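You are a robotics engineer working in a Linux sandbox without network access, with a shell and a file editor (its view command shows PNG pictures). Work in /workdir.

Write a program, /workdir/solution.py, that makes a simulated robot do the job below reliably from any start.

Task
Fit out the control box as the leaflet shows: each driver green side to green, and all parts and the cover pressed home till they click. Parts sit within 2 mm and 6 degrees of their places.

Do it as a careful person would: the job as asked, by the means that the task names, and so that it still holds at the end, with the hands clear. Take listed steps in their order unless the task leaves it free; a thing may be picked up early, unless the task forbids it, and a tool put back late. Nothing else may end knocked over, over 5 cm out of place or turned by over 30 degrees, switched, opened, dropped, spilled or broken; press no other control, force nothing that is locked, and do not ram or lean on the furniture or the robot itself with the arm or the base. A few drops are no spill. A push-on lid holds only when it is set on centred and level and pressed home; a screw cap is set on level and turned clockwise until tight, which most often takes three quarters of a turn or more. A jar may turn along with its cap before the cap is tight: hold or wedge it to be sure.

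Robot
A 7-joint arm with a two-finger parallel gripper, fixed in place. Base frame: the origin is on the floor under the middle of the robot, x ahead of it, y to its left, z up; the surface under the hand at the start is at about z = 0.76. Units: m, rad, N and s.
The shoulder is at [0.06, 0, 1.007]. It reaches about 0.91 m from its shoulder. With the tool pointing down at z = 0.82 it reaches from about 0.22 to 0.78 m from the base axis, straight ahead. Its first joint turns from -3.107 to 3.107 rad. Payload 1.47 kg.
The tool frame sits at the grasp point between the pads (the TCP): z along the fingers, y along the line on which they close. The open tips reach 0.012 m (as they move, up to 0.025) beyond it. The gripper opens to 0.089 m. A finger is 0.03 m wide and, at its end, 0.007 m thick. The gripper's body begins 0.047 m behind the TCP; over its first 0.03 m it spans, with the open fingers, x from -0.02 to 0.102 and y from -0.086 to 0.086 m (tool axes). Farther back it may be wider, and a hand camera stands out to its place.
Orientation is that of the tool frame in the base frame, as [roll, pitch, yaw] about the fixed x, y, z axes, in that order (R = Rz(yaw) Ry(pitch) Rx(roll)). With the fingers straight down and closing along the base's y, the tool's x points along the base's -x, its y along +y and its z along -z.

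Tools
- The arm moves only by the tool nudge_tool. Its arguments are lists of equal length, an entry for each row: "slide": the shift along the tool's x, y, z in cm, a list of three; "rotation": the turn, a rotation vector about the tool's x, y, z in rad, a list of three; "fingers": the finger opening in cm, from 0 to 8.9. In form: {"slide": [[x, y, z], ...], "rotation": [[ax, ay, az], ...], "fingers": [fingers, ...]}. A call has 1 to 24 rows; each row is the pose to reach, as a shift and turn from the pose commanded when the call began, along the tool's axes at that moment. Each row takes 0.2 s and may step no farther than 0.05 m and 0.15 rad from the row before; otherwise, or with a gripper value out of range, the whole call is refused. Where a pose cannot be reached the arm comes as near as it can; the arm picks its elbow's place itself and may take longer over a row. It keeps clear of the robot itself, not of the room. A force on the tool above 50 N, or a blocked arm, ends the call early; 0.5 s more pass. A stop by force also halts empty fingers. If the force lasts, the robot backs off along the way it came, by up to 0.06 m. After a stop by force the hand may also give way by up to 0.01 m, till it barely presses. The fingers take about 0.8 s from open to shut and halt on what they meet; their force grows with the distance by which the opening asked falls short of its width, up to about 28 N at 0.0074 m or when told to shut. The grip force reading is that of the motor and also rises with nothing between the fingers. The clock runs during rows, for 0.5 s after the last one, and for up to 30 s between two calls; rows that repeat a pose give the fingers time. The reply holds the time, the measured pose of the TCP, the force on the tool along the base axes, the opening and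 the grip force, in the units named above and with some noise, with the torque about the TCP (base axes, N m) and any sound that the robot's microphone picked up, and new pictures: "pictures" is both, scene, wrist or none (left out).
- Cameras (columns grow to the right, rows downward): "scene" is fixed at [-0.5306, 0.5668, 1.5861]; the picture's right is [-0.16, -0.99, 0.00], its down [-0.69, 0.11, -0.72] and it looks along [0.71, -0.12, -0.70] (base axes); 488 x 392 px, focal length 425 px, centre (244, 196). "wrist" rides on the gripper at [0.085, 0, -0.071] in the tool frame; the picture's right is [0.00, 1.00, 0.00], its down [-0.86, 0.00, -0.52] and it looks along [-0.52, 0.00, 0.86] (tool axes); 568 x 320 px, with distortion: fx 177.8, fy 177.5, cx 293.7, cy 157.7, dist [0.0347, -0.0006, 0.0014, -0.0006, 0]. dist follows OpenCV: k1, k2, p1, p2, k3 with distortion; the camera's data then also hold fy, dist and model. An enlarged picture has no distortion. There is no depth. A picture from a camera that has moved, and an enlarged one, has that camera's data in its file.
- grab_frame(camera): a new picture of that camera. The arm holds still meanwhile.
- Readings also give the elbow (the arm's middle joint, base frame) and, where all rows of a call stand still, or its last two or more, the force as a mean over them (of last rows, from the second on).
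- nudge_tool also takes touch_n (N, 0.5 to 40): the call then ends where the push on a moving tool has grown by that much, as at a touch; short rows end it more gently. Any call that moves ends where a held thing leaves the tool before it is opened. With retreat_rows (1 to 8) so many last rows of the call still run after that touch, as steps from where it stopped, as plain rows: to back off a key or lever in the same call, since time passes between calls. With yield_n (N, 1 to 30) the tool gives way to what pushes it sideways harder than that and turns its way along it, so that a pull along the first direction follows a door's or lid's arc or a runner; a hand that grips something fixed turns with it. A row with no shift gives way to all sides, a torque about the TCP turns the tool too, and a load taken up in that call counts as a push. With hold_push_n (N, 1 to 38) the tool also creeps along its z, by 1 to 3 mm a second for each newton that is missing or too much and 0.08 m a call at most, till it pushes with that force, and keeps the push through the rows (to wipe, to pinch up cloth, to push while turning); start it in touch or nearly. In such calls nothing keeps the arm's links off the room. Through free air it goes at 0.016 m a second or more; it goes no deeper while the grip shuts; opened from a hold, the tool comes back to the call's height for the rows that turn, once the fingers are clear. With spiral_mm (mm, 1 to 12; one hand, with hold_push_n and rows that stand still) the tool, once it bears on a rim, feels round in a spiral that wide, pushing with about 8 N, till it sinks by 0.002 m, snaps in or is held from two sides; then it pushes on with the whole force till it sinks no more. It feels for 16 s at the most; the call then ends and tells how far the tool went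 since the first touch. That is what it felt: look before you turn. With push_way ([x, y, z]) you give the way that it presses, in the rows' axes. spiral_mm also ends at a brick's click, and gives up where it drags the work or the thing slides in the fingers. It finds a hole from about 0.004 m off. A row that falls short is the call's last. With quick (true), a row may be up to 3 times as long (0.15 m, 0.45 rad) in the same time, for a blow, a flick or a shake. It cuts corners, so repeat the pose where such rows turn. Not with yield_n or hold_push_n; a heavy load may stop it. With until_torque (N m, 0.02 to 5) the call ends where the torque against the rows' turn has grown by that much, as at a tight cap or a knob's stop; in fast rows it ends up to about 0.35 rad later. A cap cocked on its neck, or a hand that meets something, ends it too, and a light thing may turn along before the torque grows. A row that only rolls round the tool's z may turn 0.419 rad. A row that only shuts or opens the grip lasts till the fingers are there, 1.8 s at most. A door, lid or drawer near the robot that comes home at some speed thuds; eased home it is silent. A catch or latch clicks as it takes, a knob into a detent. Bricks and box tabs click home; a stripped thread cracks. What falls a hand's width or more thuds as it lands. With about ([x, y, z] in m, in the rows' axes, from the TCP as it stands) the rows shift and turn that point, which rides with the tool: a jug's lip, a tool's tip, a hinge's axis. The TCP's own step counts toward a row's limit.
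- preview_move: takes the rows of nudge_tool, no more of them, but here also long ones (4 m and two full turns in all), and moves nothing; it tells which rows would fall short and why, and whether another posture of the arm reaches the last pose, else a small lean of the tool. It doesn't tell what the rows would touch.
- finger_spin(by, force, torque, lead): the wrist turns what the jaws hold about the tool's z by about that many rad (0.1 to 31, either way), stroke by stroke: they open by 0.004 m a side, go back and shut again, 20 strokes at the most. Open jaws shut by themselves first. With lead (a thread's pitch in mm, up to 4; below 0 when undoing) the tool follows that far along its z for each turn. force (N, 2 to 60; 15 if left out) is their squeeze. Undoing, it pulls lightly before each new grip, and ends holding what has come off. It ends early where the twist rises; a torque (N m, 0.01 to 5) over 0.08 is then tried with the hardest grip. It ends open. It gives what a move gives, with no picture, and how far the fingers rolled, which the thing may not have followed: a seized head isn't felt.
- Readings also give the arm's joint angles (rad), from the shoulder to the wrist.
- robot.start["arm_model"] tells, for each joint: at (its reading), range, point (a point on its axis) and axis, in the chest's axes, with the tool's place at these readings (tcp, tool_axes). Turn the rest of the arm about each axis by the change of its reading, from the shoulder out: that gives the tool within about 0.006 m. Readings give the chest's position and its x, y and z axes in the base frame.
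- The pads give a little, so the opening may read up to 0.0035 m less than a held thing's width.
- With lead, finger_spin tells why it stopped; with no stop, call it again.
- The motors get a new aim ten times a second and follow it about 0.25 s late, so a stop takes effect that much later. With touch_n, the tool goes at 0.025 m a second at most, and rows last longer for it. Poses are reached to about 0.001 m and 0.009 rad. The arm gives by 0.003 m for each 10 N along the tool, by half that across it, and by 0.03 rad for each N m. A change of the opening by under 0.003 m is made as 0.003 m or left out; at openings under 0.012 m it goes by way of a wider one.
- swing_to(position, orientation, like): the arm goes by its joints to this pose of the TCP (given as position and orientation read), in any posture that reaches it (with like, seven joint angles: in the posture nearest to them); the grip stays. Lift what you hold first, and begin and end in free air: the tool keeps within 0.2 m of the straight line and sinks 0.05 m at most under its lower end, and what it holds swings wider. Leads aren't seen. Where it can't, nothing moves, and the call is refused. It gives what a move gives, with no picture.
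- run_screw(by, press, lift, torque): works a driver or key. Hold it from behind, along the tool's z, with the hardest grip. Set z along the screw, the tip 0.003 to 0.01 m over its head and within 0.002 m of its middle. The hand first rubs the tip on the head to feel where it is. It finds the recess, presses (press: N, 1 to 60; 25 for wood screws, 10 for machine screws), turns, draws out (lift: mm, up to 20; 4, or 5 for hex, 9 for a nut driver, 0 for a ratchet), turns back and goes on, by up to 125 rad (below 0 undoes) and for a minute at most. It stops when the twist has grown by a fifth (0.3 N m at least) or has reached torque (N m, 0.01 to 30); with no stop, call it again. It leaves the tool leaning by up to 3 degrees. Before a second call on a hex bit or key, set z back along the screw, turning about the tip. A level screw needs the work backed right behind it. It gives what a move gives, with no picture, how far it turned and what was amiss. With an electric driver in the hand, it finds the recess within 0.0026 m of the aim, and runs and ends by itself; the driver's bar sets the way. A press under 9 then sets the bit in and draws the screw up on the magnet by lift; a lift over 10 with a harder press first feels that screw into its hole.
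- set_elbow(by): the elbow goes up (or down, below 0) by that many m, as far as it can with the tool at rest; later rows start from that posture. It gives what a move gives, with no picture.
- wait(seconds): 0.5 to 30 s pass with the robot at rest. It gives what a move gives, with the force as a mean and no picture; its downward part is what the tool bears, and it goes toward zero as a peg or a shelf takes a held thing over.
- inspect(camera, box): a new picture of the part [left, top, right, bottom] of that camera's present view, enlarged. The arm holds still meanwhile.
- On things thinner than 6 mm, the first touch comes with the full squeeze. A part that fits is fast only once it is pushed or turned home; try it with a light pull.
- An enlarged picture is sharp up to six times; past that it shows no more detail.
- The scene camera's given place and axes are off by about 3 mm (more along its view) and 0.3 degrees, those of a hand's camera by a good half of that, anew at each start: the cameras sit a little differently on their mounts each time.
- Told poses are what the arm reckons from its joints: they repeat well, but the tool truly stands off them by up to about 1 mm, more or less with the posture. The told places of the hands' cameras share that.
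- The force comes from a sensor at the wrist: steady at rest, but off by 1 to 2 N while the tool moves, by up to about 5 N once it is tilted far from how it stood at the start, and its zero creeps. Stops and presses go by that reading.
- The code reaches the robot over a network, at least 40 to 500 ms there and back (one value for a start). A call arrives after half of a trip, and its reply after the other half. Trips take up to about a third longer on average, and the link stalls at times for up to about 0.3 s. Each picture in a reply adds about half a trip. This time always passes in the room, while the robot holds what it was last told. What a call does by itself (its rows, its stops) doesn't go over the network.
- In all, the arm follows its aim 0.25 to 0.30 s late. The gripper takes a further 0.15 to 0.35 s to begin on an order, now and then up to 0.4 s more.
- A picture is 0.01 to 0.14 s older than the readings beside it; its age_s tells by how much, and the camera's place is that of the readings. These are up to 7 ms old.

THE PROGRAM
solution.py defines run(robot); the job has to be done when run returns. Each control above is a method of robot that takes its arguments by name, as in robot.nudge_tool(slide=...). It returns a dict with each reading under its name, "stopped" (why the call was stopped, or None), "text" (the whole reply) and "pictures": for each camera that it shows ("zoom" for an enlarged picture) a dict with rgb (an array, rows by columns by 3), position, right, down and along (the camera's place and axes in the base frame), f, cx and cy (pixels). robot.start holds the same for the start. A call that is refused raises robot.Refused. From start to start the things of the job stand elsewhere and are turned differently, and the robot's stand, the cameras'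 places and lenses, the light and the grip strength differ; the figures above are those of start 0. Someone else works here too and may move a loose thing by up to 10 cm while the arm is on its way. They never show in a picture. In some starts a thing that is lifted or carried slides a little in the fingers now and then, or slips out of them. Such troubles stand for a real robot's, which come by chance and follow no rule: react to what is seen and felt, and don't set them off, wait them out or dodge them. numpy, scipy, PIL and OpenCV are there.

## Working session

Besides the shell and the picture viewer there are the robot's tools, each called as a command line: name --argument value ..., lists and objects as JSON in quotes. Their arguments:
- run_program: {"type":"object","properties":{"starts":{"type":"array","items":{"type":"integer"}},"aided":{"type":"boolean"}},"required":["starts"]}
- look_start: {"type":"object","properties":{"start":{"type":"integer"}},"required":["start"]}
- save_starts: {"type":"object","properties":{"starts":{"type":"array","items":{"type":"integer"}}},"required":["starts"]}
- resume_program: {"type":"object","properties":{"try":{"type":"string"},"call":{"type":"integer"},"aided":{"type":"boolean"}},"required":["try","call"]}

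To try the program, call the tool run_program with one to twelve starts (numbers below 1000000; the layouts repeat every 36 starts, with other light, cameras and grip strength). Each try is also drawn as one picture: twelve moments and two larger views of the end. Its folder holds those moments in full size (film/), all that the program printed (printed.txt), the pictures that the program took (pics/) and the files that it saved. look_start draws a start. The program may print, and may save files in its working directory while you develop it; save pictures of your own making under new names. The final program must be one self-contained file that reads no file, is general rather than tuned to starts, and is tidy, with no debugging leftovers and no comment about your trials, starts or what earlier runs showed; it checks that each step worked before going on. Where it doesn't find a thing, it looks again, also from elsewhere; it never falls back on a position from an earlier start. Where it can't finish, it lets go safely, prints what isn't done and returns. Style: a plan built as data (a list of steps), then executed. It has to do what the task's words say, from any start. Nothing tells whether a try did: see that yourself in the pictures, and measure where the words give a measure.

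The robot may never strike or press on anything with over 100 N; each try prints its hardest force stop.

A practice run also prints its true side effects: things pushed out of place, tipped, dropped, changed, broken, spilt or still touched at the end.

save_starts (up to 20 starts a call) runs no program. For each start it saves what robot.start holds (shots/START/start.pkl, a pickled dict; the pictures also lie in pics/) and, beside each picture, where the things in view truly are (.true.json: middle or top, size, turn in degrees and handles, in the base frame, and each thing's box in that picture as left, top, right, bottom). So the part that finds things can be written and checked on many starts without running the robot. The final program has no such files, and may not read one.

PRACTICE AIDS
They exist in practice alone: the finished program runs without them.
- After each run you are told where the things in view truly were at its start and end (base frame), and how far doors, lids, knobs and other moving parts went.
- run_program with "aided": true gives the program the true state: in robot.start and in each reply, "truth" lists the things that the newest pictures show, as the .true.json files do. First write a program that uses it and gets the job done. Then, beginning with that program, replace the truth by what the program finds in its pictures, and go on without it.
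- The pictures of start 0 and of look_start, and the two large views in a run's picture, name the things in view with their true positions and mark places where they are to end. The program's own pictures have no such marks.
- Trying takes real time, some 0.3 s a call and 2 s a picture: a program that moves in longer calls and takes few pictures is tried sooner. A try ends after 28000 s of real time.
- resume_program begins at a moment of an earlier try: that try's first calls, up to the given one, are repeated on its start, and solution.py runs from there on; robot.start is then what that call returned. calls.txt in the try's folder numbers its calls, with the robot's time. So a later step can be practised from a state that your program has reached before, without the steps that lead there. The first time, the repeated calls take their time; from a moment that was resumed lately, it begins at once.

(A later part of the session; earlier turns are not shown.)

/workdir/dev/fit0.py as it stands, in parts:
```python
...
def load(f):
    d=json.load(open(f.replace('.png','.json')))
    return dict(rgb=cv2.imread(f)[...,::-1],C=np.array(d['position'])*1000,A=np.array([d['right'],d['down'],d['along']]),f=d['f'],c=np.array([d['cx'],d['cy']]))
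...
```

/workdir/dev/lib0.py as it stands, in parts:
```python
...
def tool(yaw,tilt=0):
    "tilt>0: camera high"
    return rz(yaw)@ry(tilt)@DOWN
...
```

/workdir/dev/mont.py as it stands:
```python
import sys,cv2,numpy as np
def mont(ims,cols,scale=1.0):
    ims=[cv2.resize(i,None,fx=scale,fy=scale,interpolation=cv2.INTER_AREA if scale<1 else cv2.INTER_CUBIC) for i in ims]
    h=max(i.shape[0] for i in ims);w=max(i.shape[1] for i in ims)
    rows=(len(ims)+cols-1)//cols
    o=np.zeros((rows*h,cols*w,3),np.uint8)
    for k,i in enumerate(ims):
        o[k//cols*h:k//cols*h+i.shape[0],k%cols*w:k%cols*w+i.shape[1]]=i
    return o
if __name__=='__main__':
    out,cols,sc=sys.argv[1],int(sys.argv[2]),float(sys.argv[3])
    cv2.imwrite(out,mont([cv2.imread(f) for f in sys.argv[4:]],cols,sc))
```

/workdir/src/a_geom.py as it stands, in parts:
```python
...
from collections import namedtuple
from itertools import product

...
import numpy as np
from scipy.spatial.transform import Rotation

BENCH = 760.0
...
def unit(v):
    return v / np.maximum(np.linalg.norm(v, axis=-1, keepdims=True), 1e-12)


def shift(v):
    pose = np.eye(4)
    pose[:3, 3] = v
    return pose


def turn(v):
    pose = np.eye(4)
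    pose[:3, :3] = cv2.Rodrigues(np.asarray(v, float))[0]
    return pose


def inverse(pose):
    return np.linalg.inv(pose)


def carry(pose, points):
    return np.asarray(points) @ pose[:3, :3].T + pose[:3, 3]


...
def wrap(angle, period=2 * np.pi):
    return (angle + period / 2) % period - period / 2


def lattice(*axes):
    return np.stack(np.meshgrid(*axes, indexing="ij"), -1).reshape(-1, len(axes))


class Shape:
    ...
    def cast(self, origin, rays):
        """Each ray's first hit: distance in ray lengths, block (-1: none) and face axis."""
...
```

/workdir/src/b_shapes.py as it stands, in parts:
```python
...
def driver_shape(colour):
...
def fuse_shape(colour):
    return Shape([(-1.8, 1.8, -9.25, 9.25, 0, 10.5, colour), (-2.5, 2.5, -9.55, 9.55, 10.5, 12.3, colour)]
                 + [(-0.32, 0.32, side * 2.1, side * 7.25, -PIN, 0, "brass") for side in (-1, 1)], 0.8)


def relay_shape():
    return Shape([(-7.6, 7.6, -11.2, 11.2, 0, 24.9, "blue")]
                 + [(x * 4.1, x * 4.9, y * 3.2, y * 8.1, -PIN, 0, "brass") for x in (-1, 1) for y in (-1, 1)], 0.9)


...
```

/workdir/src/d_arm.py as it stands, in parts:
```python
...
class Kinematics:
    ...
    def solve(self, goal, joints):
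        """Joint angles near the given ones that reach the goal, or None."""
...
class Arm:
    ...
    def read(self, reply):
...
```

View /workdir/dev/m2.png

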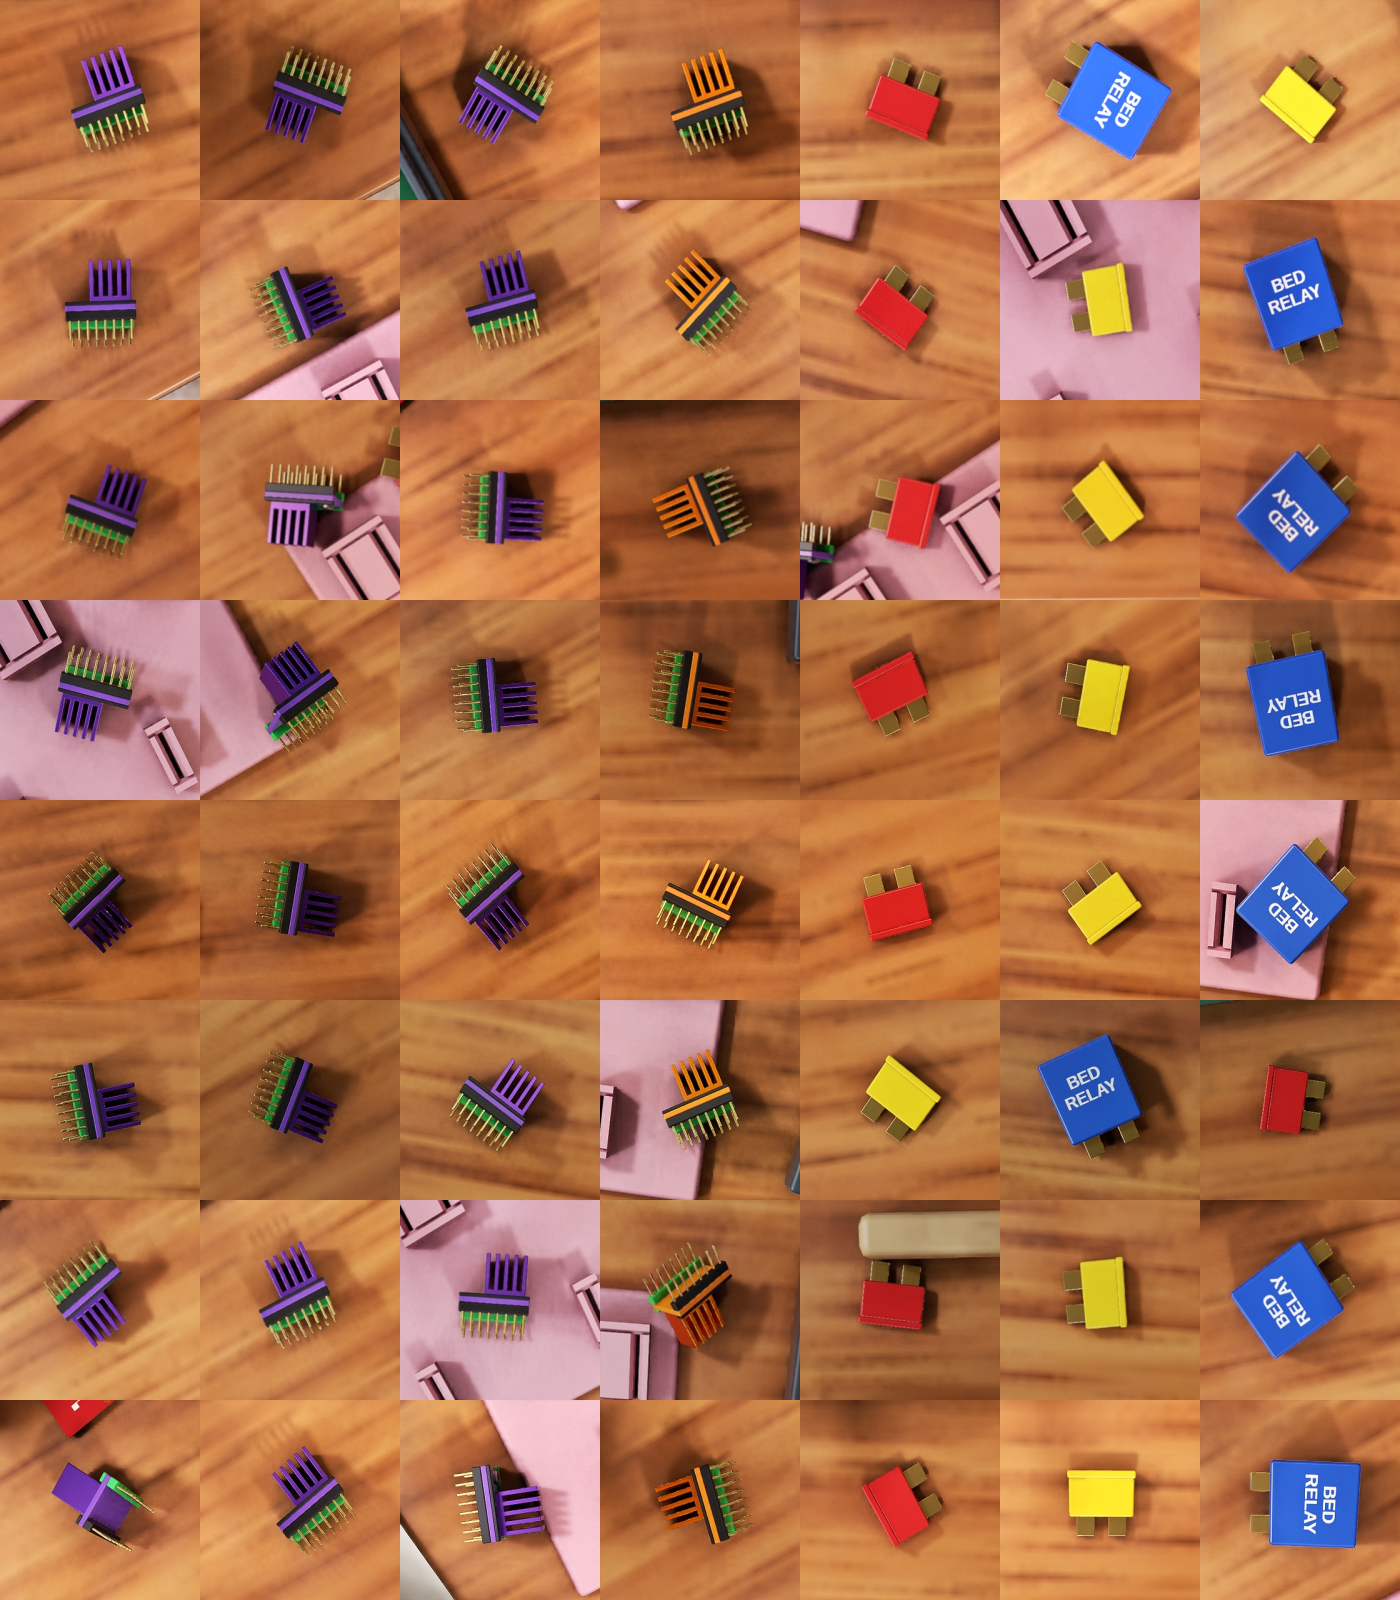

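```bash
cd /workdir && python3 - <<'E'
import pickle,numpy as np,cv2,sys
sys.path.insert(0,'dev')
from mont import mont
ims=[]
for s in (0,3,8):
    D,T,n=pickle.load(open(f'runs/007_start{s}/data.pkl','rb'))
    c=[d for d in D if d['tag']=='close' and d['thing']['size'][0]>0.1]
    for d in c[:4]:
        im=d['pic']['rgb'][...,::-1]; ims.append(im[:,84:484])
cv2.imwrite('dev/m2.png',mont(ims,4,1.0))
for t in T: print(t)
E
ls runs/005_start1/pics | head -80 | tr '\n' ' '
```

```text
{'name': 'control box', 'centre': [0.649, -0.056, 0.774], 'size': [0.14, 0.105, 0.027], 'yaw': -172.0, 'tilt': 0, 'foot_top_z': [0.76, 0.787]}
{'name': 'motor driver', 'centre': [0.744, -0.152, 0.767], 'size': [0.015, 0.02, 0.023], 'yaw': -148.0, 'tilt': 102, 'foot_top_z': [0.757, 0.777]}
{'name': 'motor driver', 'centre': [0.766, -0.065, 0.767], 'size': [0.015, 0.02, 0.023], 'yaw': -105.0, 'tilt': 102, 'foot_top_z': [0.757, 0.777]}
{'name': 'motor driver', 'centre': [0.59, 0.113, 0.767], 'size': [0.015, 0.02, 0.023], 'yaw': -168.0, 'tilt': 102, 'foot_top_z': [0.757, 0.777]}
{'name': 'extruder driver', 'centre': [0.765, -0.011, 0.767], 'size': [0.015, 0.02, 0.023], 'yaw': -26.0, 'tilt': 102, 'foot_top_z': [0.757, 0.777]}
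{'name': 'ten-amp fuse', 'centre': [0.604, -0.187, 0.762], 'size': [0.005, 0.019, 0.018], 'yaw': -2.0, 'tilt': 87, 'foot_top_z': [0.759, 0.765]}
{'name': 'twenty-amp fuse', 'centre': [0.606, 0.051, 0.762], 'size': [0.005, 0.019, 0.018], 'yaw': 41.0, 'tilt': 87, 'foot_top_z': [0.759, 0.765]}
{'name': 'bed relay', 'centre': [0.689, 0.088, 0.773], 'size': [0.016, 0.022, 0.03], 'yaw': -152.0, 'tilt': 90, 'foot_top_z': [0.765, 0.78]}
{'name': 'fan cover', 'centre': [0.662, -0.301, 0.789], 'size': [0.14, 0.105, 0.059], 'yaw': -80.0, 'tilt': 0, 'foot_top_z': [0.76, 0.819]}
{'name': 'sensor board', 'centre': [0.835, -0.31, 0.764], 'size': [0.05, 0.026, 0.008], 'yaw': -85.0, 'tilt': 0, 'foot_top_z': [0.76, 0.768]}
{'name': 'test cradle clamp', 'centre': [0.9, -0.093, 0.847], 'handles': [[0.9, -0.072, 0.875]], 'moves': 'turns', 'axis': [-1.0, 0.0, 0.0], 'pivot': [0.9, -0.11, 0.796], 'now': 105.0, 'shut_open': [0.0, 105.0]}
{'name': 'flux brush', 'centre': [0.815, -0.06, 0.769], 'size': [0.12, 0.011, 0.019], 'yaw': -90.0, 'tilt': 0, 'foot_top_z': [0.76, 0.779]}
{'name': 'tweezers', 'centre': [0.82, -0.435, 0.763], 'size': [0.01, 0.11, 0.009], 'yaw': -2.0, 'tilt': 2, 'foot_top_z': [0.757, 0.769]}
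{'name': 'test cradle', 'centre': [0.905, -0.16, 0.776], 'size': [0.11, 0.1, 0.032], 'yaw': -90.0, 'tilt': 0, 'foot_top_z': [0.76, 0.792]}
{'name': 'blinker board', 'centre': [0.9, -0.33, 0.764], 'size': [0.06, 0.04, 0.008], 'yaw': -102.0, 'tilt': 0, 'foot_top_z': [0.76, 0.768]}
{'name': 'antistatic holder', 'centre': [0.709, 0.165, 0.766], 'size': [0.176, 0.1, 0.012], 'yaw': -91.0, 'tilt': 0, 'foot_top_z': [0.76, 0.772]}
{'name': 'driver board', 'centre': [0.855, 0.14, 0.764], 'size': [0.07, 0.05, 0.008], 'yaw': -82.0, 'tilt': 0, 'foot_top_z': [0.76, 0.768]}
{'name': 'solder reel', 'centre': [0.862, 0.24, 0.796], 'size': [0.07, 0.085, 0.072], 'yaw': -90.0, 'tilt': 0, 'foot_top_z': [0.76, 0.832]}
{'name': 'lithium cell', 'centre': [0.848, 0.019, 0.769], 'size': [0.065, 0.019, 0.018], 'yaw': -85.0, 'tilt': 75, 'foot_top_z': [0.757, 0.78]}
{'name': 'control box leaflet', 'centre': [0.681, 0.488, 0.893], 'size': [0.42, 0.193, 0.265], 'yaw': -85.0, 'tilt': 0, 'foot_top_z': [0.76, 1.025]}
{'name': 'lithium cell', 'centre': [0.911, 0.009, 0.769], 'size': [0.065, 0.019, 0.018], 'yaw': -85.0, 'tilt': 60, 'foot_top_z': [0.756, 0.782]}
{'name': 'red banana plug', 'centre': [0.943, -0.18, 0.793], 'size': [0.01, 0.01, 0.028], 'yaw': -90.0, 'tilt': 0, 'foot_top_z': [0.779, 0.807]}
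{'name': 'spliced lead', 'centre': [0.86, -0.5, 0.764], 'size': [0.126, 0.012, 0.008], 'yaw': -80.0, 'tilt': 0, 'foot_top_z': [0.76, 0.768]}
000_scene.json 000_scene.png 000_wrist.json 000_wrist.png 005_wrist.json 005_wrist.png 006_zoom.json 006_zoom.png 007_wrist.json 007_wrist.png 009_zoom.json 009_zoom.png 010_wrist.json 010_wrist.png 011_zoom.json 011_zoom.png 012_wrist.json 012_wrist.png 014_zoom.json 014_zoom.png 015_wrist.json 015_wrist.png 016_zoom.json 016_zoom.png 017_zoom.json 017_zoom.png 018_wrist.json 018_wrist.png 020_zoom.json 020_zoom.png 021_zoom.json 021_zoom.png 022_wrist.json 022_wrist.png 023_zoom.json 023_zoom.png 024_zoom.json 024_zoom.png 027_wrist.json 027_wrist.png 028_zoom.json 028_zoom.png 029_wrist.json 029_wrist.png 031_zoom.json 031_zoom.png 032_wrist.json 032_wrist.png 033_zoom.json 033_zoom.png 034_wrist.json 034_wrist.png 036_zoom.json 036_zoom.png 037_wrist.json 037_wrist.png 038_zoom.json 038_zoom.png 039_zoom.json 039_zoom.png 040_wrist.json 040_wrist.png 042_zoom.json 042_zoom.png 043_zoom.json 043_zoom.png 044_wrist.json 044_wrist.png 045_zoom.json 045_zoom.png 046_zoom.json 046_zoom.png 049_wrist.json 049_wrist.png 050_zoom.json 050_zoom.png 051_wrist.json 051_wrist.png 053_zoom.json 053_zoom.png 
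```

View /workdir/dev/m2.png

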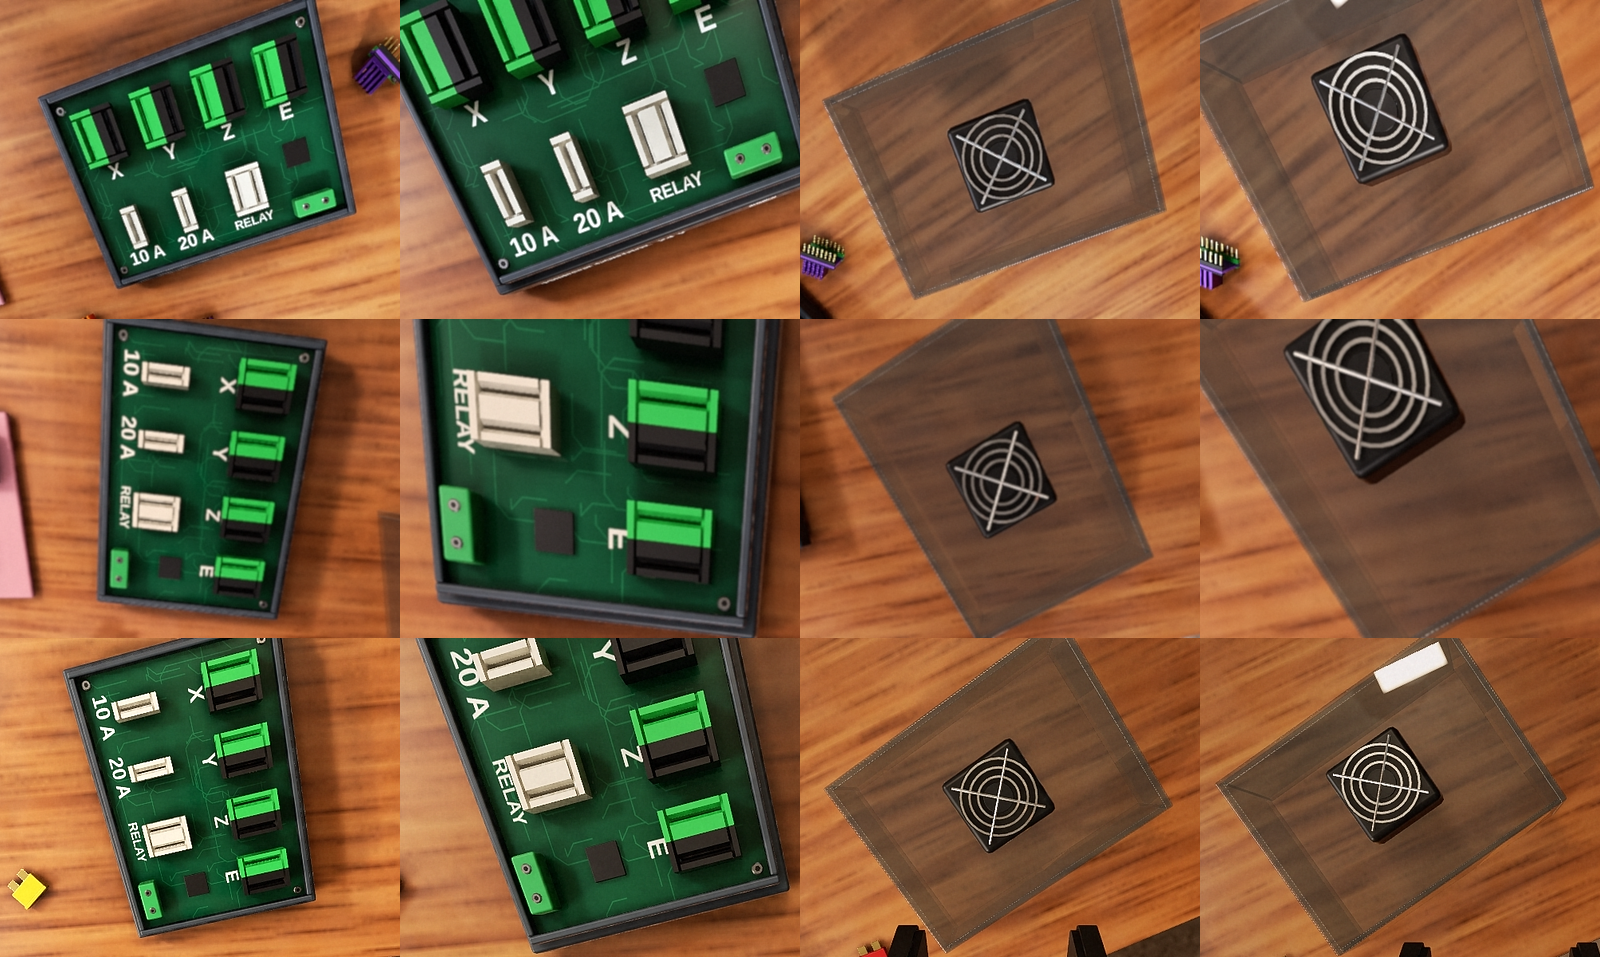

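```bash
cd /workdir && cat > src/c_vision.py <<'E'


# ---------------------------------------------------------------- pictures

# Each colour: middle and half width of its hue (degrees), then ranges of saturation and brightness.
COLOURS = {
    "purple": (272, 22, 0.33, 2, 0.1, 2),
    "orange": (28, 14, 0.8, 2, 0.25, 2),
    "red": (357, 11, 0.55, 2, 0.25, 2),
    "yellow": (56, 12, 0.5, 2, 0.45, 2),
    "blue": (221, 16, 0.45, 2, 0.2, 2),
    "green": (122, 30, 0.42, 2, 0.22, 2),
    "board": (146, 24, 0.4, 2, 0.06, 0.5),
    "brass": (47, 13, 0.3, 0.8, 0.2, 2),
    "black": (0, 200, -1, 2, -1, 0.24),
    "white": (0, 200, -1, 0.27, 0.45, 2),
    "smoke": (20, 40, -1, 0.53, 0.17, 0.62),
    "wood": (25, 12, 0.45, 0.88, 0.3, 2),
    "pink": (332, 24, 0.12, 0.48, 0.4, 2),
}


def within(value, low, high, blur):
    return np.clip(np.minimum(value - low, high - value) / (2 * blur) + 0.5, 0, 1)


class View:
    """A picture without distortion, with the poses of the camera and the tool."""

    def __init__(self, picture, tool):
        self.told = shift(1000 * np.array(picture["position"]))
        self.told[:3, :3] = np.array([picture[k] for k in ("right", "down", "along")]).T
        self.pose, self.tool = self.told, tool
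        self.focal, self.centre = picture["f"], np.array([picture["cx"], picture["cy"]]) - 0.5
        self.rgb = cv2.GaussianBlur(picture["rgb"].astype(np.float32) / 255, (0, 0), 0.7)
        self.tones = np.sqrt(self.rgb)
        self.hsv = cv2.split(cv2.cvtColor(self.rgb, cv2.COLOR_RGB2HSV))
        self.maps = {}

    @property
    def eye(self):
        return self.pose[:3, 3]

    def colour(self, name):
        """For each pixel, from 0 to 1, how well it fits a colour."""
        if name not in self.maps:
            middle, half, *ranges = COLOURS[name]
            hue, saturation, brightness = self.hsv
            self.maps[name] = (within(wrap(hue - middle, 360), -half, half, 4)
                               * within(saturation, *ranges[:2], 0.06) * within(brightness, *ranges[2:], 0.05))
        return self.maps[name]

    def ground(self):
        return np.maximum(self.colour("wood"), self.colour("pink"))

    def project(self, points):
        seen = (points - self.eye) @ self.pose[:3, :3]
        return seen[..., :2] / np.maximum(seen[..., 2:], 1e-3) * self.focal + self.centre

    def rays(self, pixels):
        slopes = (np.asarray(pixels) - self.centre) / self.focal
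        return np.concatenate([slopes, np.ones_like(slopes[..., :1])], -1) @ self.pose[:3, :3].T

    def on_plane(self, pixels, height):
        rays = self.rays(pixels)
        return self.eye + rays * (height - self.eye[2]) / rays[..., 2:]

    def shows(self, points):
        pixels = self.project(points)
        return ((pixels > 2) & (pixels < np.array(self.rgb.shape[1::-1]) - 3)).all(-1)

    def sample(self, image, points):
        """The image's values where a table of points is seen; 0 outside the picture."""
        pixels = self.project(points).astype(np.float32)
        return cv2.remap(image, pixels[..., 0], pixels[..., 1], cv2.INTER_LINEAR)


# ---------------------------------------------------------------- fitting shapes to pictures

Matches = namedtuple("Matches", "points normals offsets weights")


def depth_of(things, eye, rays):
    """Distance, in ray lengths, to the nearest of some (shape, pose) pairs."""
    hits = [shape.cast(carry(inverse(pose), eye), rays @ pose[:3, :3])[0] for shape, pose in things]
    return np.min(hits + [np.full(len(rays), np.inf)], 0)


def visible_edges(view, shape, pose, others):
    """Points on the edges in sight: place, direction, normal, and the colours on both sides."""
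    eye = carry(inverse(pose), view.eye)
    rays = shape.edge_points - eye
    normals = np.cross(shape.edge_ways, unit(rays))
    keep = np.flatnonzero(view.shows(carry(pose, shape.edge_points)) & (np.linalg.norm(normals, axis=1) > 0.3))
    keep = keep[shape.cast(eye, rays[keep])[0] > 0.9997]
    rays, normals, ways = rays[keep], unit(normals[keep]), shape.edge_ways[keep]
    colours, faces, clear = [], [], True
    for side in (-0.25, 0.25):
        _, block, face = shape.cast(eye, rays + side * normals)
        colours.append(np.where(block < 0, -1, shape.colour[block]))
        faces.append(face)
        clear &= depth_of(others, view.eye, (rays + 3 * side * normals) @ pose[:3, :3].T) > 1
    keep = clear & ((colours[0] != colours[1]) | ((faces[0] != faces[1]) & (colours[0] >= 0)))
    return (carry(pose, eye + rays[keep]), ways[keep] @ pose[:3, :3].T, normals[keep] @ pose[:3, :3].T,
            colours[0][keep], colours[1][keep])


def match_edges(view, shape, pose, reach, others=()):
    """How far, across each edge in sight, the best fitting edge of the picture lies."""
    points, ways, normals, before, after = visible_edges(view, shape, pose, others)
    if not len(points):
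        return Matches(points, normals, np.zeros(0), np.zeros(0))
    pixel = np.linalg.norm(points.mean(0) - view.eye) / view.focal
    step = max(pixel / 2, reach / 14)
    count = max(int(reach / step), 2)
    offsets = np.arange(-count - 5, count + 6) * step
    lines = points[:, None] + offsets[:, None] * normals[:, None]
    tones = sum(view.sample(view.tones, lines + k * pixel * ways[:, None]) for k in (-2, 0, 2)) / 3
    slope = np.linalg.norm(tones[:, 5:-3] - tones[:, 3:-5], axis=2)
    fits = np.array([view.sample(view.colour(name), lines) for name in shape.colours])
    rows = np.arange(len(points))
    one, other = fits[before, rows], fits[after, rows]
    one, other = np.where(before[:, None] < 0, 1 - other, one), np.where(after[:, None] < 0, 1 - one, other)
    agree = (0.3 + np.maximum(one[:, :-10], one[:, 2:-8])) * (0.3 + np.maximum(other[:, 10:], other[:, 8:-2])) / 1.69
    left, middle, right = slope[:, :-2], slope[:, 1:-1], slope[:, 2:]
    quality = ((middle >= left) & (middle >= right)) * middle / (middle + 0.03) * agree
    best = (quality * np.exp(-(offsets[5:-5] / max(reach, 2 * step)) ** 2)).argmax(1)
    left, middle, right = left[rows, best], middle[rows, best], right[rows, best]
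    found = offsets[best + 5] + step * np.clip((right - left) / (2 * (2 * middle - left - right) + 1e-6), -1, 1)
    return Matches(points, normals, found, quality[rows, best] * np.where(before == after, 0.4, 1))


def motion_rows(matches, frame):
    """How each match's offset changes with a small shift and turn along and about a frame's axes."""
    normals = matches.normals @ frame[:3, :3]
    return np.c_[normals, np.cross(carry(inverse(frame), matches.points), normals)]


def robust_step(rows, offsets, weights, scale, slack, drift):
    """The small motion that best explains the offsets, held back by a prior of the given slack."""
    step, prior = np.zeros(rows.shape[1]), 1 / np.asarray(slack, float) ** 2
    for _ in range(5):
        trust = weights / (1 + ((offsets - rows @ step) / scale) ** 2) / (4 * scale) ** 2
        step = np.linalg.solve((rows.T * trust) @ rows + np.diag(prior), (rows.T * trust) @ offsets - prior * drift)
    return step


def moved(pose, step):
    return pose @ shift(step[:3]) @ turn(step[3:])


FREE = (20, 20, 20, 0.5, 0.5, 0.5)
FLAT = (20, 20, 0.01, 1e-4, 1e-4, 0.5)


def fit(shape, pose, views, reaches, slack=FREE, others=()):
    """The pose near the given one at which the shape's edges lie on those of the pictures."""
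    drift = np.zeros(6)
    for reach in reaches:
        matches = Matches(*map(np.concatenate, zip(*[match_edges(v, shape, pose, reach, others) for v in views])))
        step = robust_step(motion_rows(matches, pose), matches.offsets, matches.weights, reach / 3, slack, drift)
        pose, drift = moved(pose, step), drift + step
    return pose


def support(shape, pose, views, others=(), reach=0.6):
    """How well, from 0 to 1, the pictures bear out the shape's edges."""
    matches = Matches(*map(np.concatenate, zip(*[match_edges(v, shape, pose, reach, others) for v in views])))
    return (matches.weights * np.exp(-(matches.offsets / (0.7 * reach)) ** 2)).sum() / (len(matches.weights) + 10)


def evidence(view, name):
    """For each pixel, how much it speaks for (1) or against (-1) a surface of that colour."""
    fits, ground = view.colour(name), view.ground()
    return np.maximum(fits * (2 - ground), 0.8 * (1 - ground) * (0.5 + view.colour("black"))) - 1


def facing(eye, point):
    """A frame at a point with its z away from the eye."""
    frame = shift(point)
    along = unit(point - eye)
    across = unit(np.cross(along, X if abs(along[0]) < 0.9 else Y))
    frame[:3, :3] = np.array([across, np.cross(along, across), along]).T
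    return frame


def square(count, pitch):
    steps = (np.arange(count) - (count - 1) / 2) * pitch
    return lattice(steps, steps, [0]).reshape(count, count, 3)


def colour_score(shape, pose, view, others=()):
    """The evidence for the shape's colours, summed over its outline, per mm squared."""
    pitch = shape.radius / 16
    points = carry(facing(view.eye, carry(pose, shape.middle)), square(34, pitch))
    rays = (points - view.eye).reshape(-1, 3)
    hit, block, _ = shape.cast(carry(inverse(pose), view.eye), rays @ pose[:3, :3])
    seen = np.flatnonzero((hit < depth_of(others, view.eye, rays)) & view.shows(view.eye + rays))
    values = np.array([view.sample(evidence(view, name), points).ravel() for name in shape.colours])
    return values[shape.colour[block[seen]], seen].sum() * pitch ** 2


@lru_cache(None)
def portraits(shape):
    """Small pictures of a shape's colours from all round, and the frames that they were drawn in."""
    k = np.arange(200) + 0.5
    up = 1 - k / 100
    ways = np.c_[np.sqrt(1 - up ** 2) * np.cos(2.4 * k), np.sqrt(1 - up ** 2) * np.sin(2.4 * k), up]
    frames, pictures = [], []
    for eye in shape.middle + 175 * ways:
        frames.append(facing(eye, shape.middle))
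        _, block, _ = shape.cast(eye, carry(frames[-1], square(48, shape.radius / 24)).reshape(-1, 3) - eye)
        colours = np.where(block < 0, -1, shape.colour[block]).reshape(24, 2, 24, 2)
        pictures.append([(colours == c).mean((1, 3)) for c in range(len(shape.colours))])
    return frames, np.array(pictures, np.float32).reshape(len(frames), -1)


def rough_poses(shape, view, near, count):
    """The unlike poses, near a point, in which the shape's colours fit the picture best."""
    frames, pictures = portraits(shape)
    pitch, slide = shape.radius / 12, 8
    maps = [cv2.GaussianBlur(evidence(view, name), (0, 0), 1.2) for name in shape.colours]
    found = []
    for roll in np.arange(36) * np.pi / 18:
        frame = facing(view.eye, near) @ turn(roll * Z)
        patch = np.array([view.sample(m, carry(frame, square(24 + 2 * slide, pitch))) for m in maps])
        windows = sliding_window_view(patch, (24, 24), (1, 2)).transpose(1, 2, 0, 3, 4)
        scores = pictures @ windows.reshape(-1, pictures.shape[1]).T
        for k in np.argsort(-scores.max(1))[:12]:
            offset = (np.array(divmod(scores[k].argmax(), 2 * slide + 1)) - slide) * pitch
            found.append((scores[k].max(), frame @ shift([*offset, 0]) @ inverse(frames[k])))
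    poses = []
    for _, pose in sorted(found, key=lambda f: -f[0]):
        if len(poses) < count and all(np.trace(pose[:3, :3].T @ p[:3, :3]) < 2.85 for p in poses):
            poses.append(pose)
    return poses


def find_pose(shape, views, near):
    """The pose of a loose part that lies near a point, and how well the pictures bear it out."""
    results = []
    for view in views:
        for pose in rough_poses(shape, view, near, 6):
            way = unit(carry(pose, shape.middle) - view.eye)
            sink = (BENCH - carry(pose, shape.corners)[:, 2].min()) / way[2]
            pose = max((shift(way * (sink - rise)) @ pose for rise in (0, 3, 6, 10)),
                       key=lambda p: sum(colour_score(shape, p, v) for v in views))
            pose = fit(shape, pose, views, (2.5, 2, 1.5, 1.2))
            results.append((support(shape, pose, views, reach=0.9), pose))
    poses = [fit(shape, pose, views, (1.2, 0.9, 0.6, 0.5)) for _, pose in sorted(results, key=lambda r: -r[0])[:4]]
    return max(((pose, support(shape, pose, views)) for pose in poses), key=lambda r: r[1])
E
sed -i 's/^from itertools import product$/from functools import lru_cache\nfrom itertools import product/; s/^from scipy.spatial.transform import Rotation$/from numpy.lib.stride_tricks import sliding_window_view\nfrom scipy.spatial.transform import Rotation/' src/a_geom.py
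cat > dev/lib.py <<'E'
import glob,sys,pickle,time
sys.path.insert(0,'/workdir/dev')
from mont import mont
for _f in sorted(glob.glob('/workdir/src/[a-y]_*.py')): exec(compile(open(_f).read(),_f,'exec'))
np.set_printoptions(precision=2,suppress=True,linewidth=170)
def overlay(v,things,sc=1.0,around=None,size=50,out=220,others=()):
    im=(v.rgb[...,::-1]*255).clip(0,255).astype(np.uint8)
    if around is not None:
        c=v.project(around); h=size/2*v.focal/np.linalg.norm(around-v.eye); sc=out/2/h
        M=np.array([[sc,0,out/2-sc*c[0]],[0,sc,out/2-sc*c[1]]]); im=cv2.warpAffine(im,M,(out,out),flags=cv2.INTER_CUBIC)
    else:
        M=np.array([[sc,0,(sc-1)/2],[0,sc,(sc-1)/2]]); im=cv2.resize(im,None,fx=sc,fy=sc,interpolation=cv2.INTER_CUBIC)
    for sh,p in things:
        P=visible_edges(v,sh,p,others)[0]
        for q in v.project(P): cv2.circle(im,tuple(np.round((M@[*q,1])*4).astype(int)),3,(255,255,0),-1,cv2.LINE_AA,2)
    return im
def text(im,s,y=14): cv2.putText(im,s,(3,y),0,0.45,(0,0,0),3); cv2.putText(im,s,(3,y),0,0.45,(255,255,255),1); return im
E
cat > dev/t1.py <<'E'
from lib import *
SH={'motor driver':driver_shape('purple'),'extruder driver':driver_shape('orange'),'ten-amp fuse':fuse_shape('red'),'twenty-amp fuse':fuse_shape('yellow'),'bed relay':relay_shape()}
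ims=[];R=[]
for s in (0,2,3,4,8,10,12,18):
    D,T,n=pickle.load(open(f'/workdir/runs/007_start{s}/data.pkl','rb'))
    c=[d for d in D if d['tag']=='close' and d['thing']['size'][0]<0.1]
    for i in range(0,14,2):
        th=c[i]['thing']; V=[View(d['pic'],d['tool']) for d in c[i:i+2]]; sh=SH[th['name']]
        t0=time.time(); p,sc=find_pose(sh,V,np.array(th['centre'])*1000+[2,-2,0])
        m=carry(p,sh.middle); tilt=np.degrees(np.arccos(p[2,2]))
        print(s,th['name'][:8],'%.2f'%sc,m-np.array(th['centre'])*1000,'tilt %.0f/%d'%(tilt,th['tilt']),'low %.1f'%carry(p,sh.corners)[:,2].min(),'%.1fs'%(time.time()-t0),[round(colour_score(sh,p,v)) for v in V])
        ims.append(text(overlay(V[0],[(sh,p)],around=m,size=42,out=200),'%.2f'%sc)); R.append((s,th['name'],[d['pic'] for d in c[i:i+2]],p))
cv2.imwrite('/workdir/dev/m1.png',mont(ims,7)); pickle.dump(R,open('/workdir/dev/t1.pkl','wb'))
E
cd dev && python3 t1.py
```

```text
0 motor dr 0.58 [ 1.06 -0.86  3.22] tilt 102/102 low 762.9 1.1s [173, 167]
0 motor dr 0.37 [ 0.84 -1.56  1.12] tilt 102/102 low 760.8 0.9s [204, 151]
0 motor dr 0.40 [ 0.3  -0.52 -1.23] tilt 99/102 low 758.2 1.0s [177, 169]
0 extruder 0.52 [ 0.89 -1.2   4.37] tilt 103/102 low 764.0 1.0s [77, 58]
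0 ten-amp  0.54 [ 1.4  -0.73  4.56] tilt 87/87 low 764.1 0.5s [223, 99]
0 bed rela 0.44 [ 1.55 -1.25  3.41] tilt 89/90 low 763.7 0.7s [500, 38]
0 twenty-a 0.47 [ 1.23 -0.93  4.38] tilt 88/87 low 763.9 0.7s [236, 102]
2 motor dr 0.51 [-0.51  0.63 -1.78] tilt 102/102 low 757.8 0.9s [187, 158]
2 motor dr 0.45 [-0.55  0.88 -2.79] tilt 102/102 low 756.9 0.9s [166, 167]
2 motor dr 0.50 [-0.25  0.42 -2.57] tilt 103/102 low 757.0 0.9s [191, 168]
2 extruder 0.14 [-2.57 -5.87  4.66] tilt 90/102 low 759.2 0.9s [-254, -19]
2 ten-amp  0.66 [-1.76  0.59 -2.66] tilt 91/87 low 756.1 0.3s [243, 0]
2 twenty-a 0.43 [-0.17  0.58 -2.66] tilt 87/87 low 760.8 0.5s [244, -96]
2 bed rela 0.56 [ 3.37  3.4  -3.6 ] tilt 33/90 low 748.7 0.4s [461, 0]
3 motor dr 0.42 [-2.26  0.51  1.9 ] tilt 103/102 low 761.4 0.9s [157, 144]
3 motor dr 0.22 [-5.23 -2.73 -1.08] tilt 83/84 low 758.9 0.8s [14, -24]
3 motor dr 0.20 [-2.88 -0.25  5.45] tilt 175/102 low 760.7 0.9s [101, 55]
3 extruder 0.28 [-3.02 -0.17  1.23] tilt 103/102 low 760.7 0.9s [65, -131]
3 ten-amp  0.30 [-2.32  1.15 -2.55] tilt 72/87 low 761.2 0.5s [218, -54]
3 twenty-a 0.57 [-1.33  0.72  1.33] tilt 86/87 low 760.6 0.4s [215, 54]
3 bed rela 0.54 [-3.91  2.78 11.98] tilt 16/90 low 763.3 0.4s [367, 0]
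4 motor dr 0.47 [2.08 1.32 1.19] tilt 103/102 low 765.8 0.9s [192, 60]
4 motor dr 0.39 [ 2.35 -0.57 -0.26] tilt 101/99 low 761.3 1.0s [123, 166]
4 motor dr 0.47 [2.11 0.85 1.69] tilt 102/102 low 761.3 0.9s [184, 184]
4 extruder 0.43 [ 2.09 -0.18  4.52] tilt 83/102 low 763.1 0.8s [129, -3]
4 ten-amp  0.58 [1.69 1.48 1.77] tilt 89/87 low 760.9 0.5s [231, 198]
4 twenty-a 0.56 [2.6  1.14 1.52] tilt 87/87 low 761.3 0.5s [248, 116]
4 bed rela 0.56 [ 0.97  2.72 -1.08] tilt 30/90 low 751.2 0.4s [486, 123]
8 motor dr 0.59 [ 0.02  1.23 -0.75] tilt 102/102 low 758.9 0.9s [179, 173]
8 motor dr 0.50 [ 0.7   0.46 -0.7 ] tilt 102/102 low 759.0 0.8s [162, 198]
8 motor dr 0.46 [ 1.35  1.1  -0.49] tilt 102/102 low 759.1 0.9s [163, 166]
8 extruder 0.21 [-5.26 -6.2   5.35] tilt 100/102 low 761.2 0.8s [-123, -13]
8 ten-amp  0.64 [0.44 1.53 0.07] tilt 86/87 low 759.8 0.5s [234, 255]
8 twenty-a 0.62 [0.3  0.52 4.22] tilt 87/87 low 763.6 0.4s [215, 32]
8 bed rela 0.56 [-0.16  2.21  4.33] tilt 17/90 low 760.8 0.4s [424, 31]
10 motor dr 0.43 [ 0.65 -0.89  0.5 ] tilt 82/102 low 759.1 0.8s [138, 26]
10 motor dr 0.49 [ 0.12 -0.66 -1.99] tilt 92/102 low 757.4 0.9s [179, 192]
10 motor dr 0.42 [ 0.83  2.58 -1.03] tilt 102/102 low 757.0 0.7s [159, 8]
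10 extruder 0.29 [ 1.52 -0.27  2.94] tilt 96/102 low 764.7 0.9s [2, -118]
10 twenty-a 0.71 [ 0.    1.42 -1.48] tilt 87/87 low 757.7 0.5s [271, 178]
10 bed rela 0.44 [ 0.09  2.06 -1.42] tilt 94/90 low 757.6 0.6s [525, 448]
10 ten-amp  0.57 [ 0.56  2.11 -1.89] tilt 90/87 low 757.4 0.5s [265, 253]
12 motor dr 0.30 [ 2.6   0.9  -0.16] tilt 102/102 low 757.7 0.9s [116, 104]
12 motor dr 0.42 [ 2.27  1.92 -0.03] tilt 104/102 low 759.4 0.9s [157, 124]
12 motor dr 0.49 [ 1.87  1.51 -0.32] tilt 102/102 low 764.4 0.9s [173, 137]
12 extruder 0.26 [  2.24   1.97 -13.16] tilt 120/114 low 746.3 0.8s [50, 9]
12 ten-amp  0.49 [1.8  2.05 2.05] tilt 87/87 low 759.2 0.5s [221, 111]
12 twenty-a 0.66 [1.85 2.05 0.73] tilt 87/87 low 760.3 0.5s [252, 18]
12 bed rela 0.52 [ 1.93  1.6  -1.  ] tilt 91/90 low 759.1 0.5s [484, 391]
18 motor dr 0.40 [-0.85 -0.15  3.41] tilt 119/119 low 762.9 0.9s [229, 243]
18 motor dr 0.28 [3.03 0.08 5.96] tilt 69/102 low 762.6 1.0s [85, -99]
18 motor dr 0.28 [-1.7   0.85  2.41] tilt 86/80 low 759.6 0.9s [80, 20]
18 extruder 0.59 [-1.43 -0.03  3.5 ] tilt 103/102 low 763.2 0.9s [118, 176]
18 ten-amp  0.65 [-0.34 -0.63  3.72] tilt 87/87 low 763.0 0.4s [219, 44]
18 twenty-a 0.78 [-0.74  0.21  4.17] tilt 87/87 low 764.0 0.4s [230, 30]
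18 bed rela 0.53 [-1.17 -0.09  2.98] tilt 88/90 low 762.9 0.5s [481, -1]
```

View /workdir/dev/m1.png

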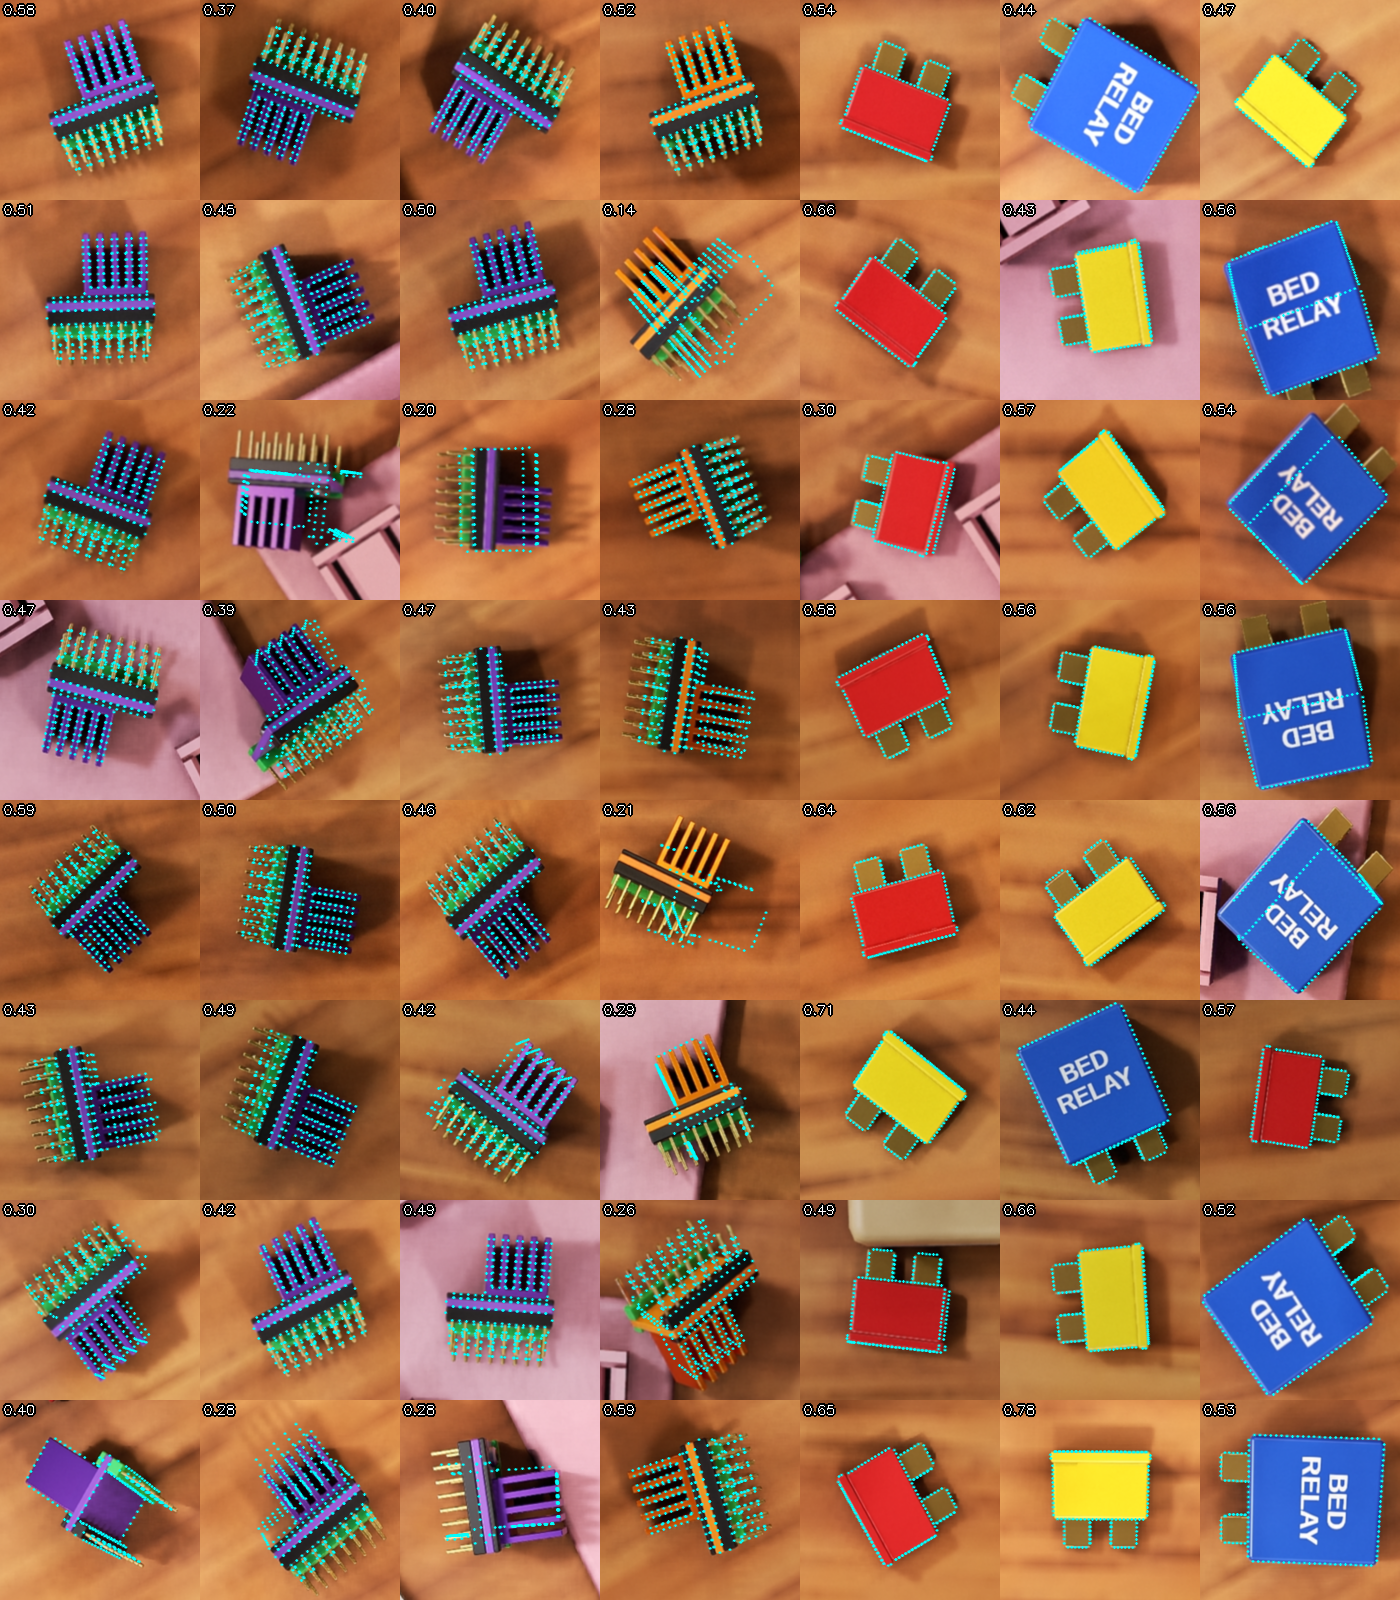

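```bash
cd /workdir && python3 - <<'E'
import pickle,numpy as np,cv2,sys
sys.path.insert(0,'dev')
from mont import mont
ims=[]
for s in (2,8):
    D,T,n=pickle.load(open(f'runs/007_start{s}/data.pkl','rb'))
    c=[d for d in D if d['tag']=='close' and d['thing']['size'][0]<0.1][1::2]
    for d in c[:7]:
        im=d['pic']['rgb'][...,::-1]; ims.append(cv2.resize(im,None,fx=.6,fy=.6,interpolation=cv2.INTER_AREA))
cv2.imwrite('dev/m2.png',mont(ims,5,1.0))
E
```

```text
(no output)
```

View /workdir/dev/m2.png

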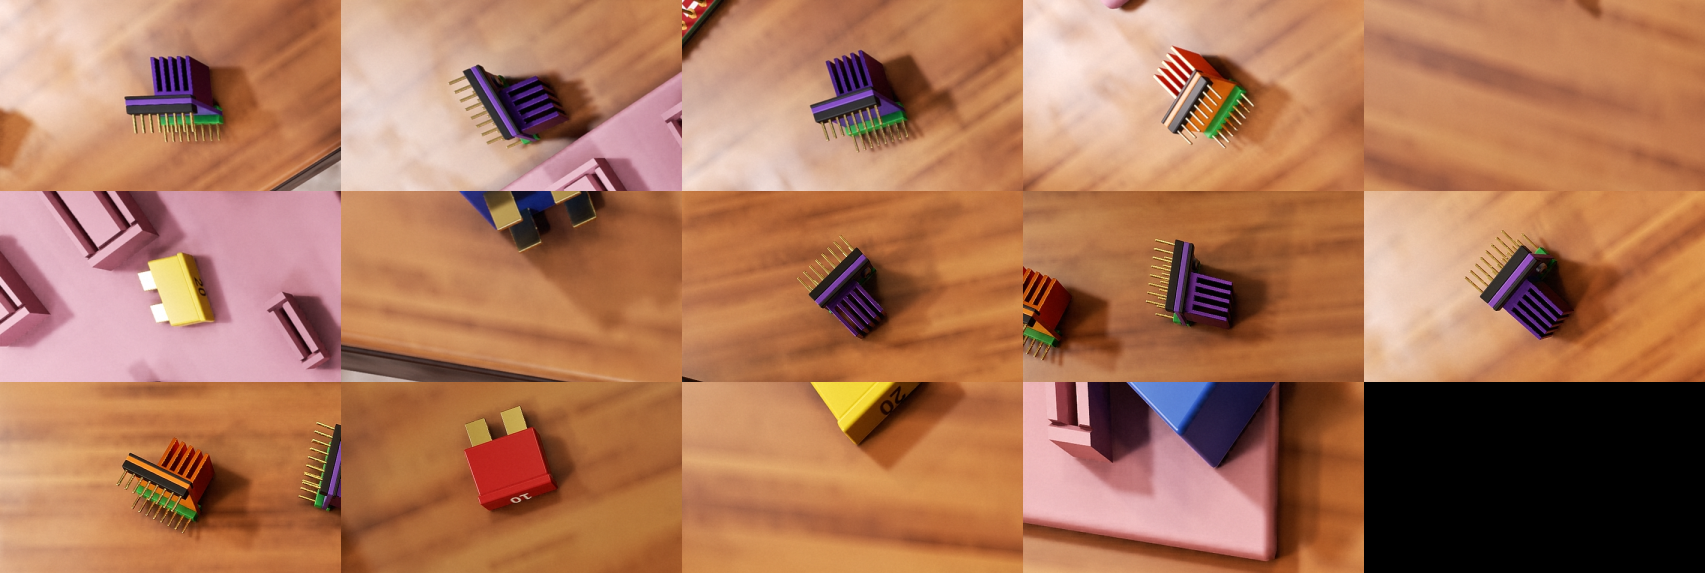

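```bash
cd /workdir && python3 - <<'E'
import pickle,numpy as np,cv2,sys
sys.path.insert(0,'dev')
from mont import mont
ims=[]
for s in (0,3,4,8,10,18):
    D,T,n=pickle.load(open(f'runs/007_start{s}/data.pkl','rb'))
    ims.append(D[0]['pic']['rgb'][...,::-1])
for s in (3,8,10):
    d=pickle.load(open(f'shots/{s}/start.pkl','rb')); ims.append(cv2.resize(d['pictures']['scene']['rgb'][...,::-1],(398,320)))
cv2.imwrite('dev/m2.png',mont(ims,3,1.0))
print(d['arm_model']['range'], d.keys())
E
```

```text
[[-3.05433, 3.05433], [-2.02458, 2.05949], [-3.05433, 3.05433], [-0.05236, 3.15905], [-3.05433, 3.05433], [-1.65806, 3.10669], [-3.05433, 3.05433]] dict_keys(['stopped', 'text', 'clock', 'position', 'orientation', 'contact_force', 'moment', 'gripper_width', 'grip_force', 'joint angles', 'elbow', 'chest position', 'chest axes', 'pictures', 'arm_model'])
```

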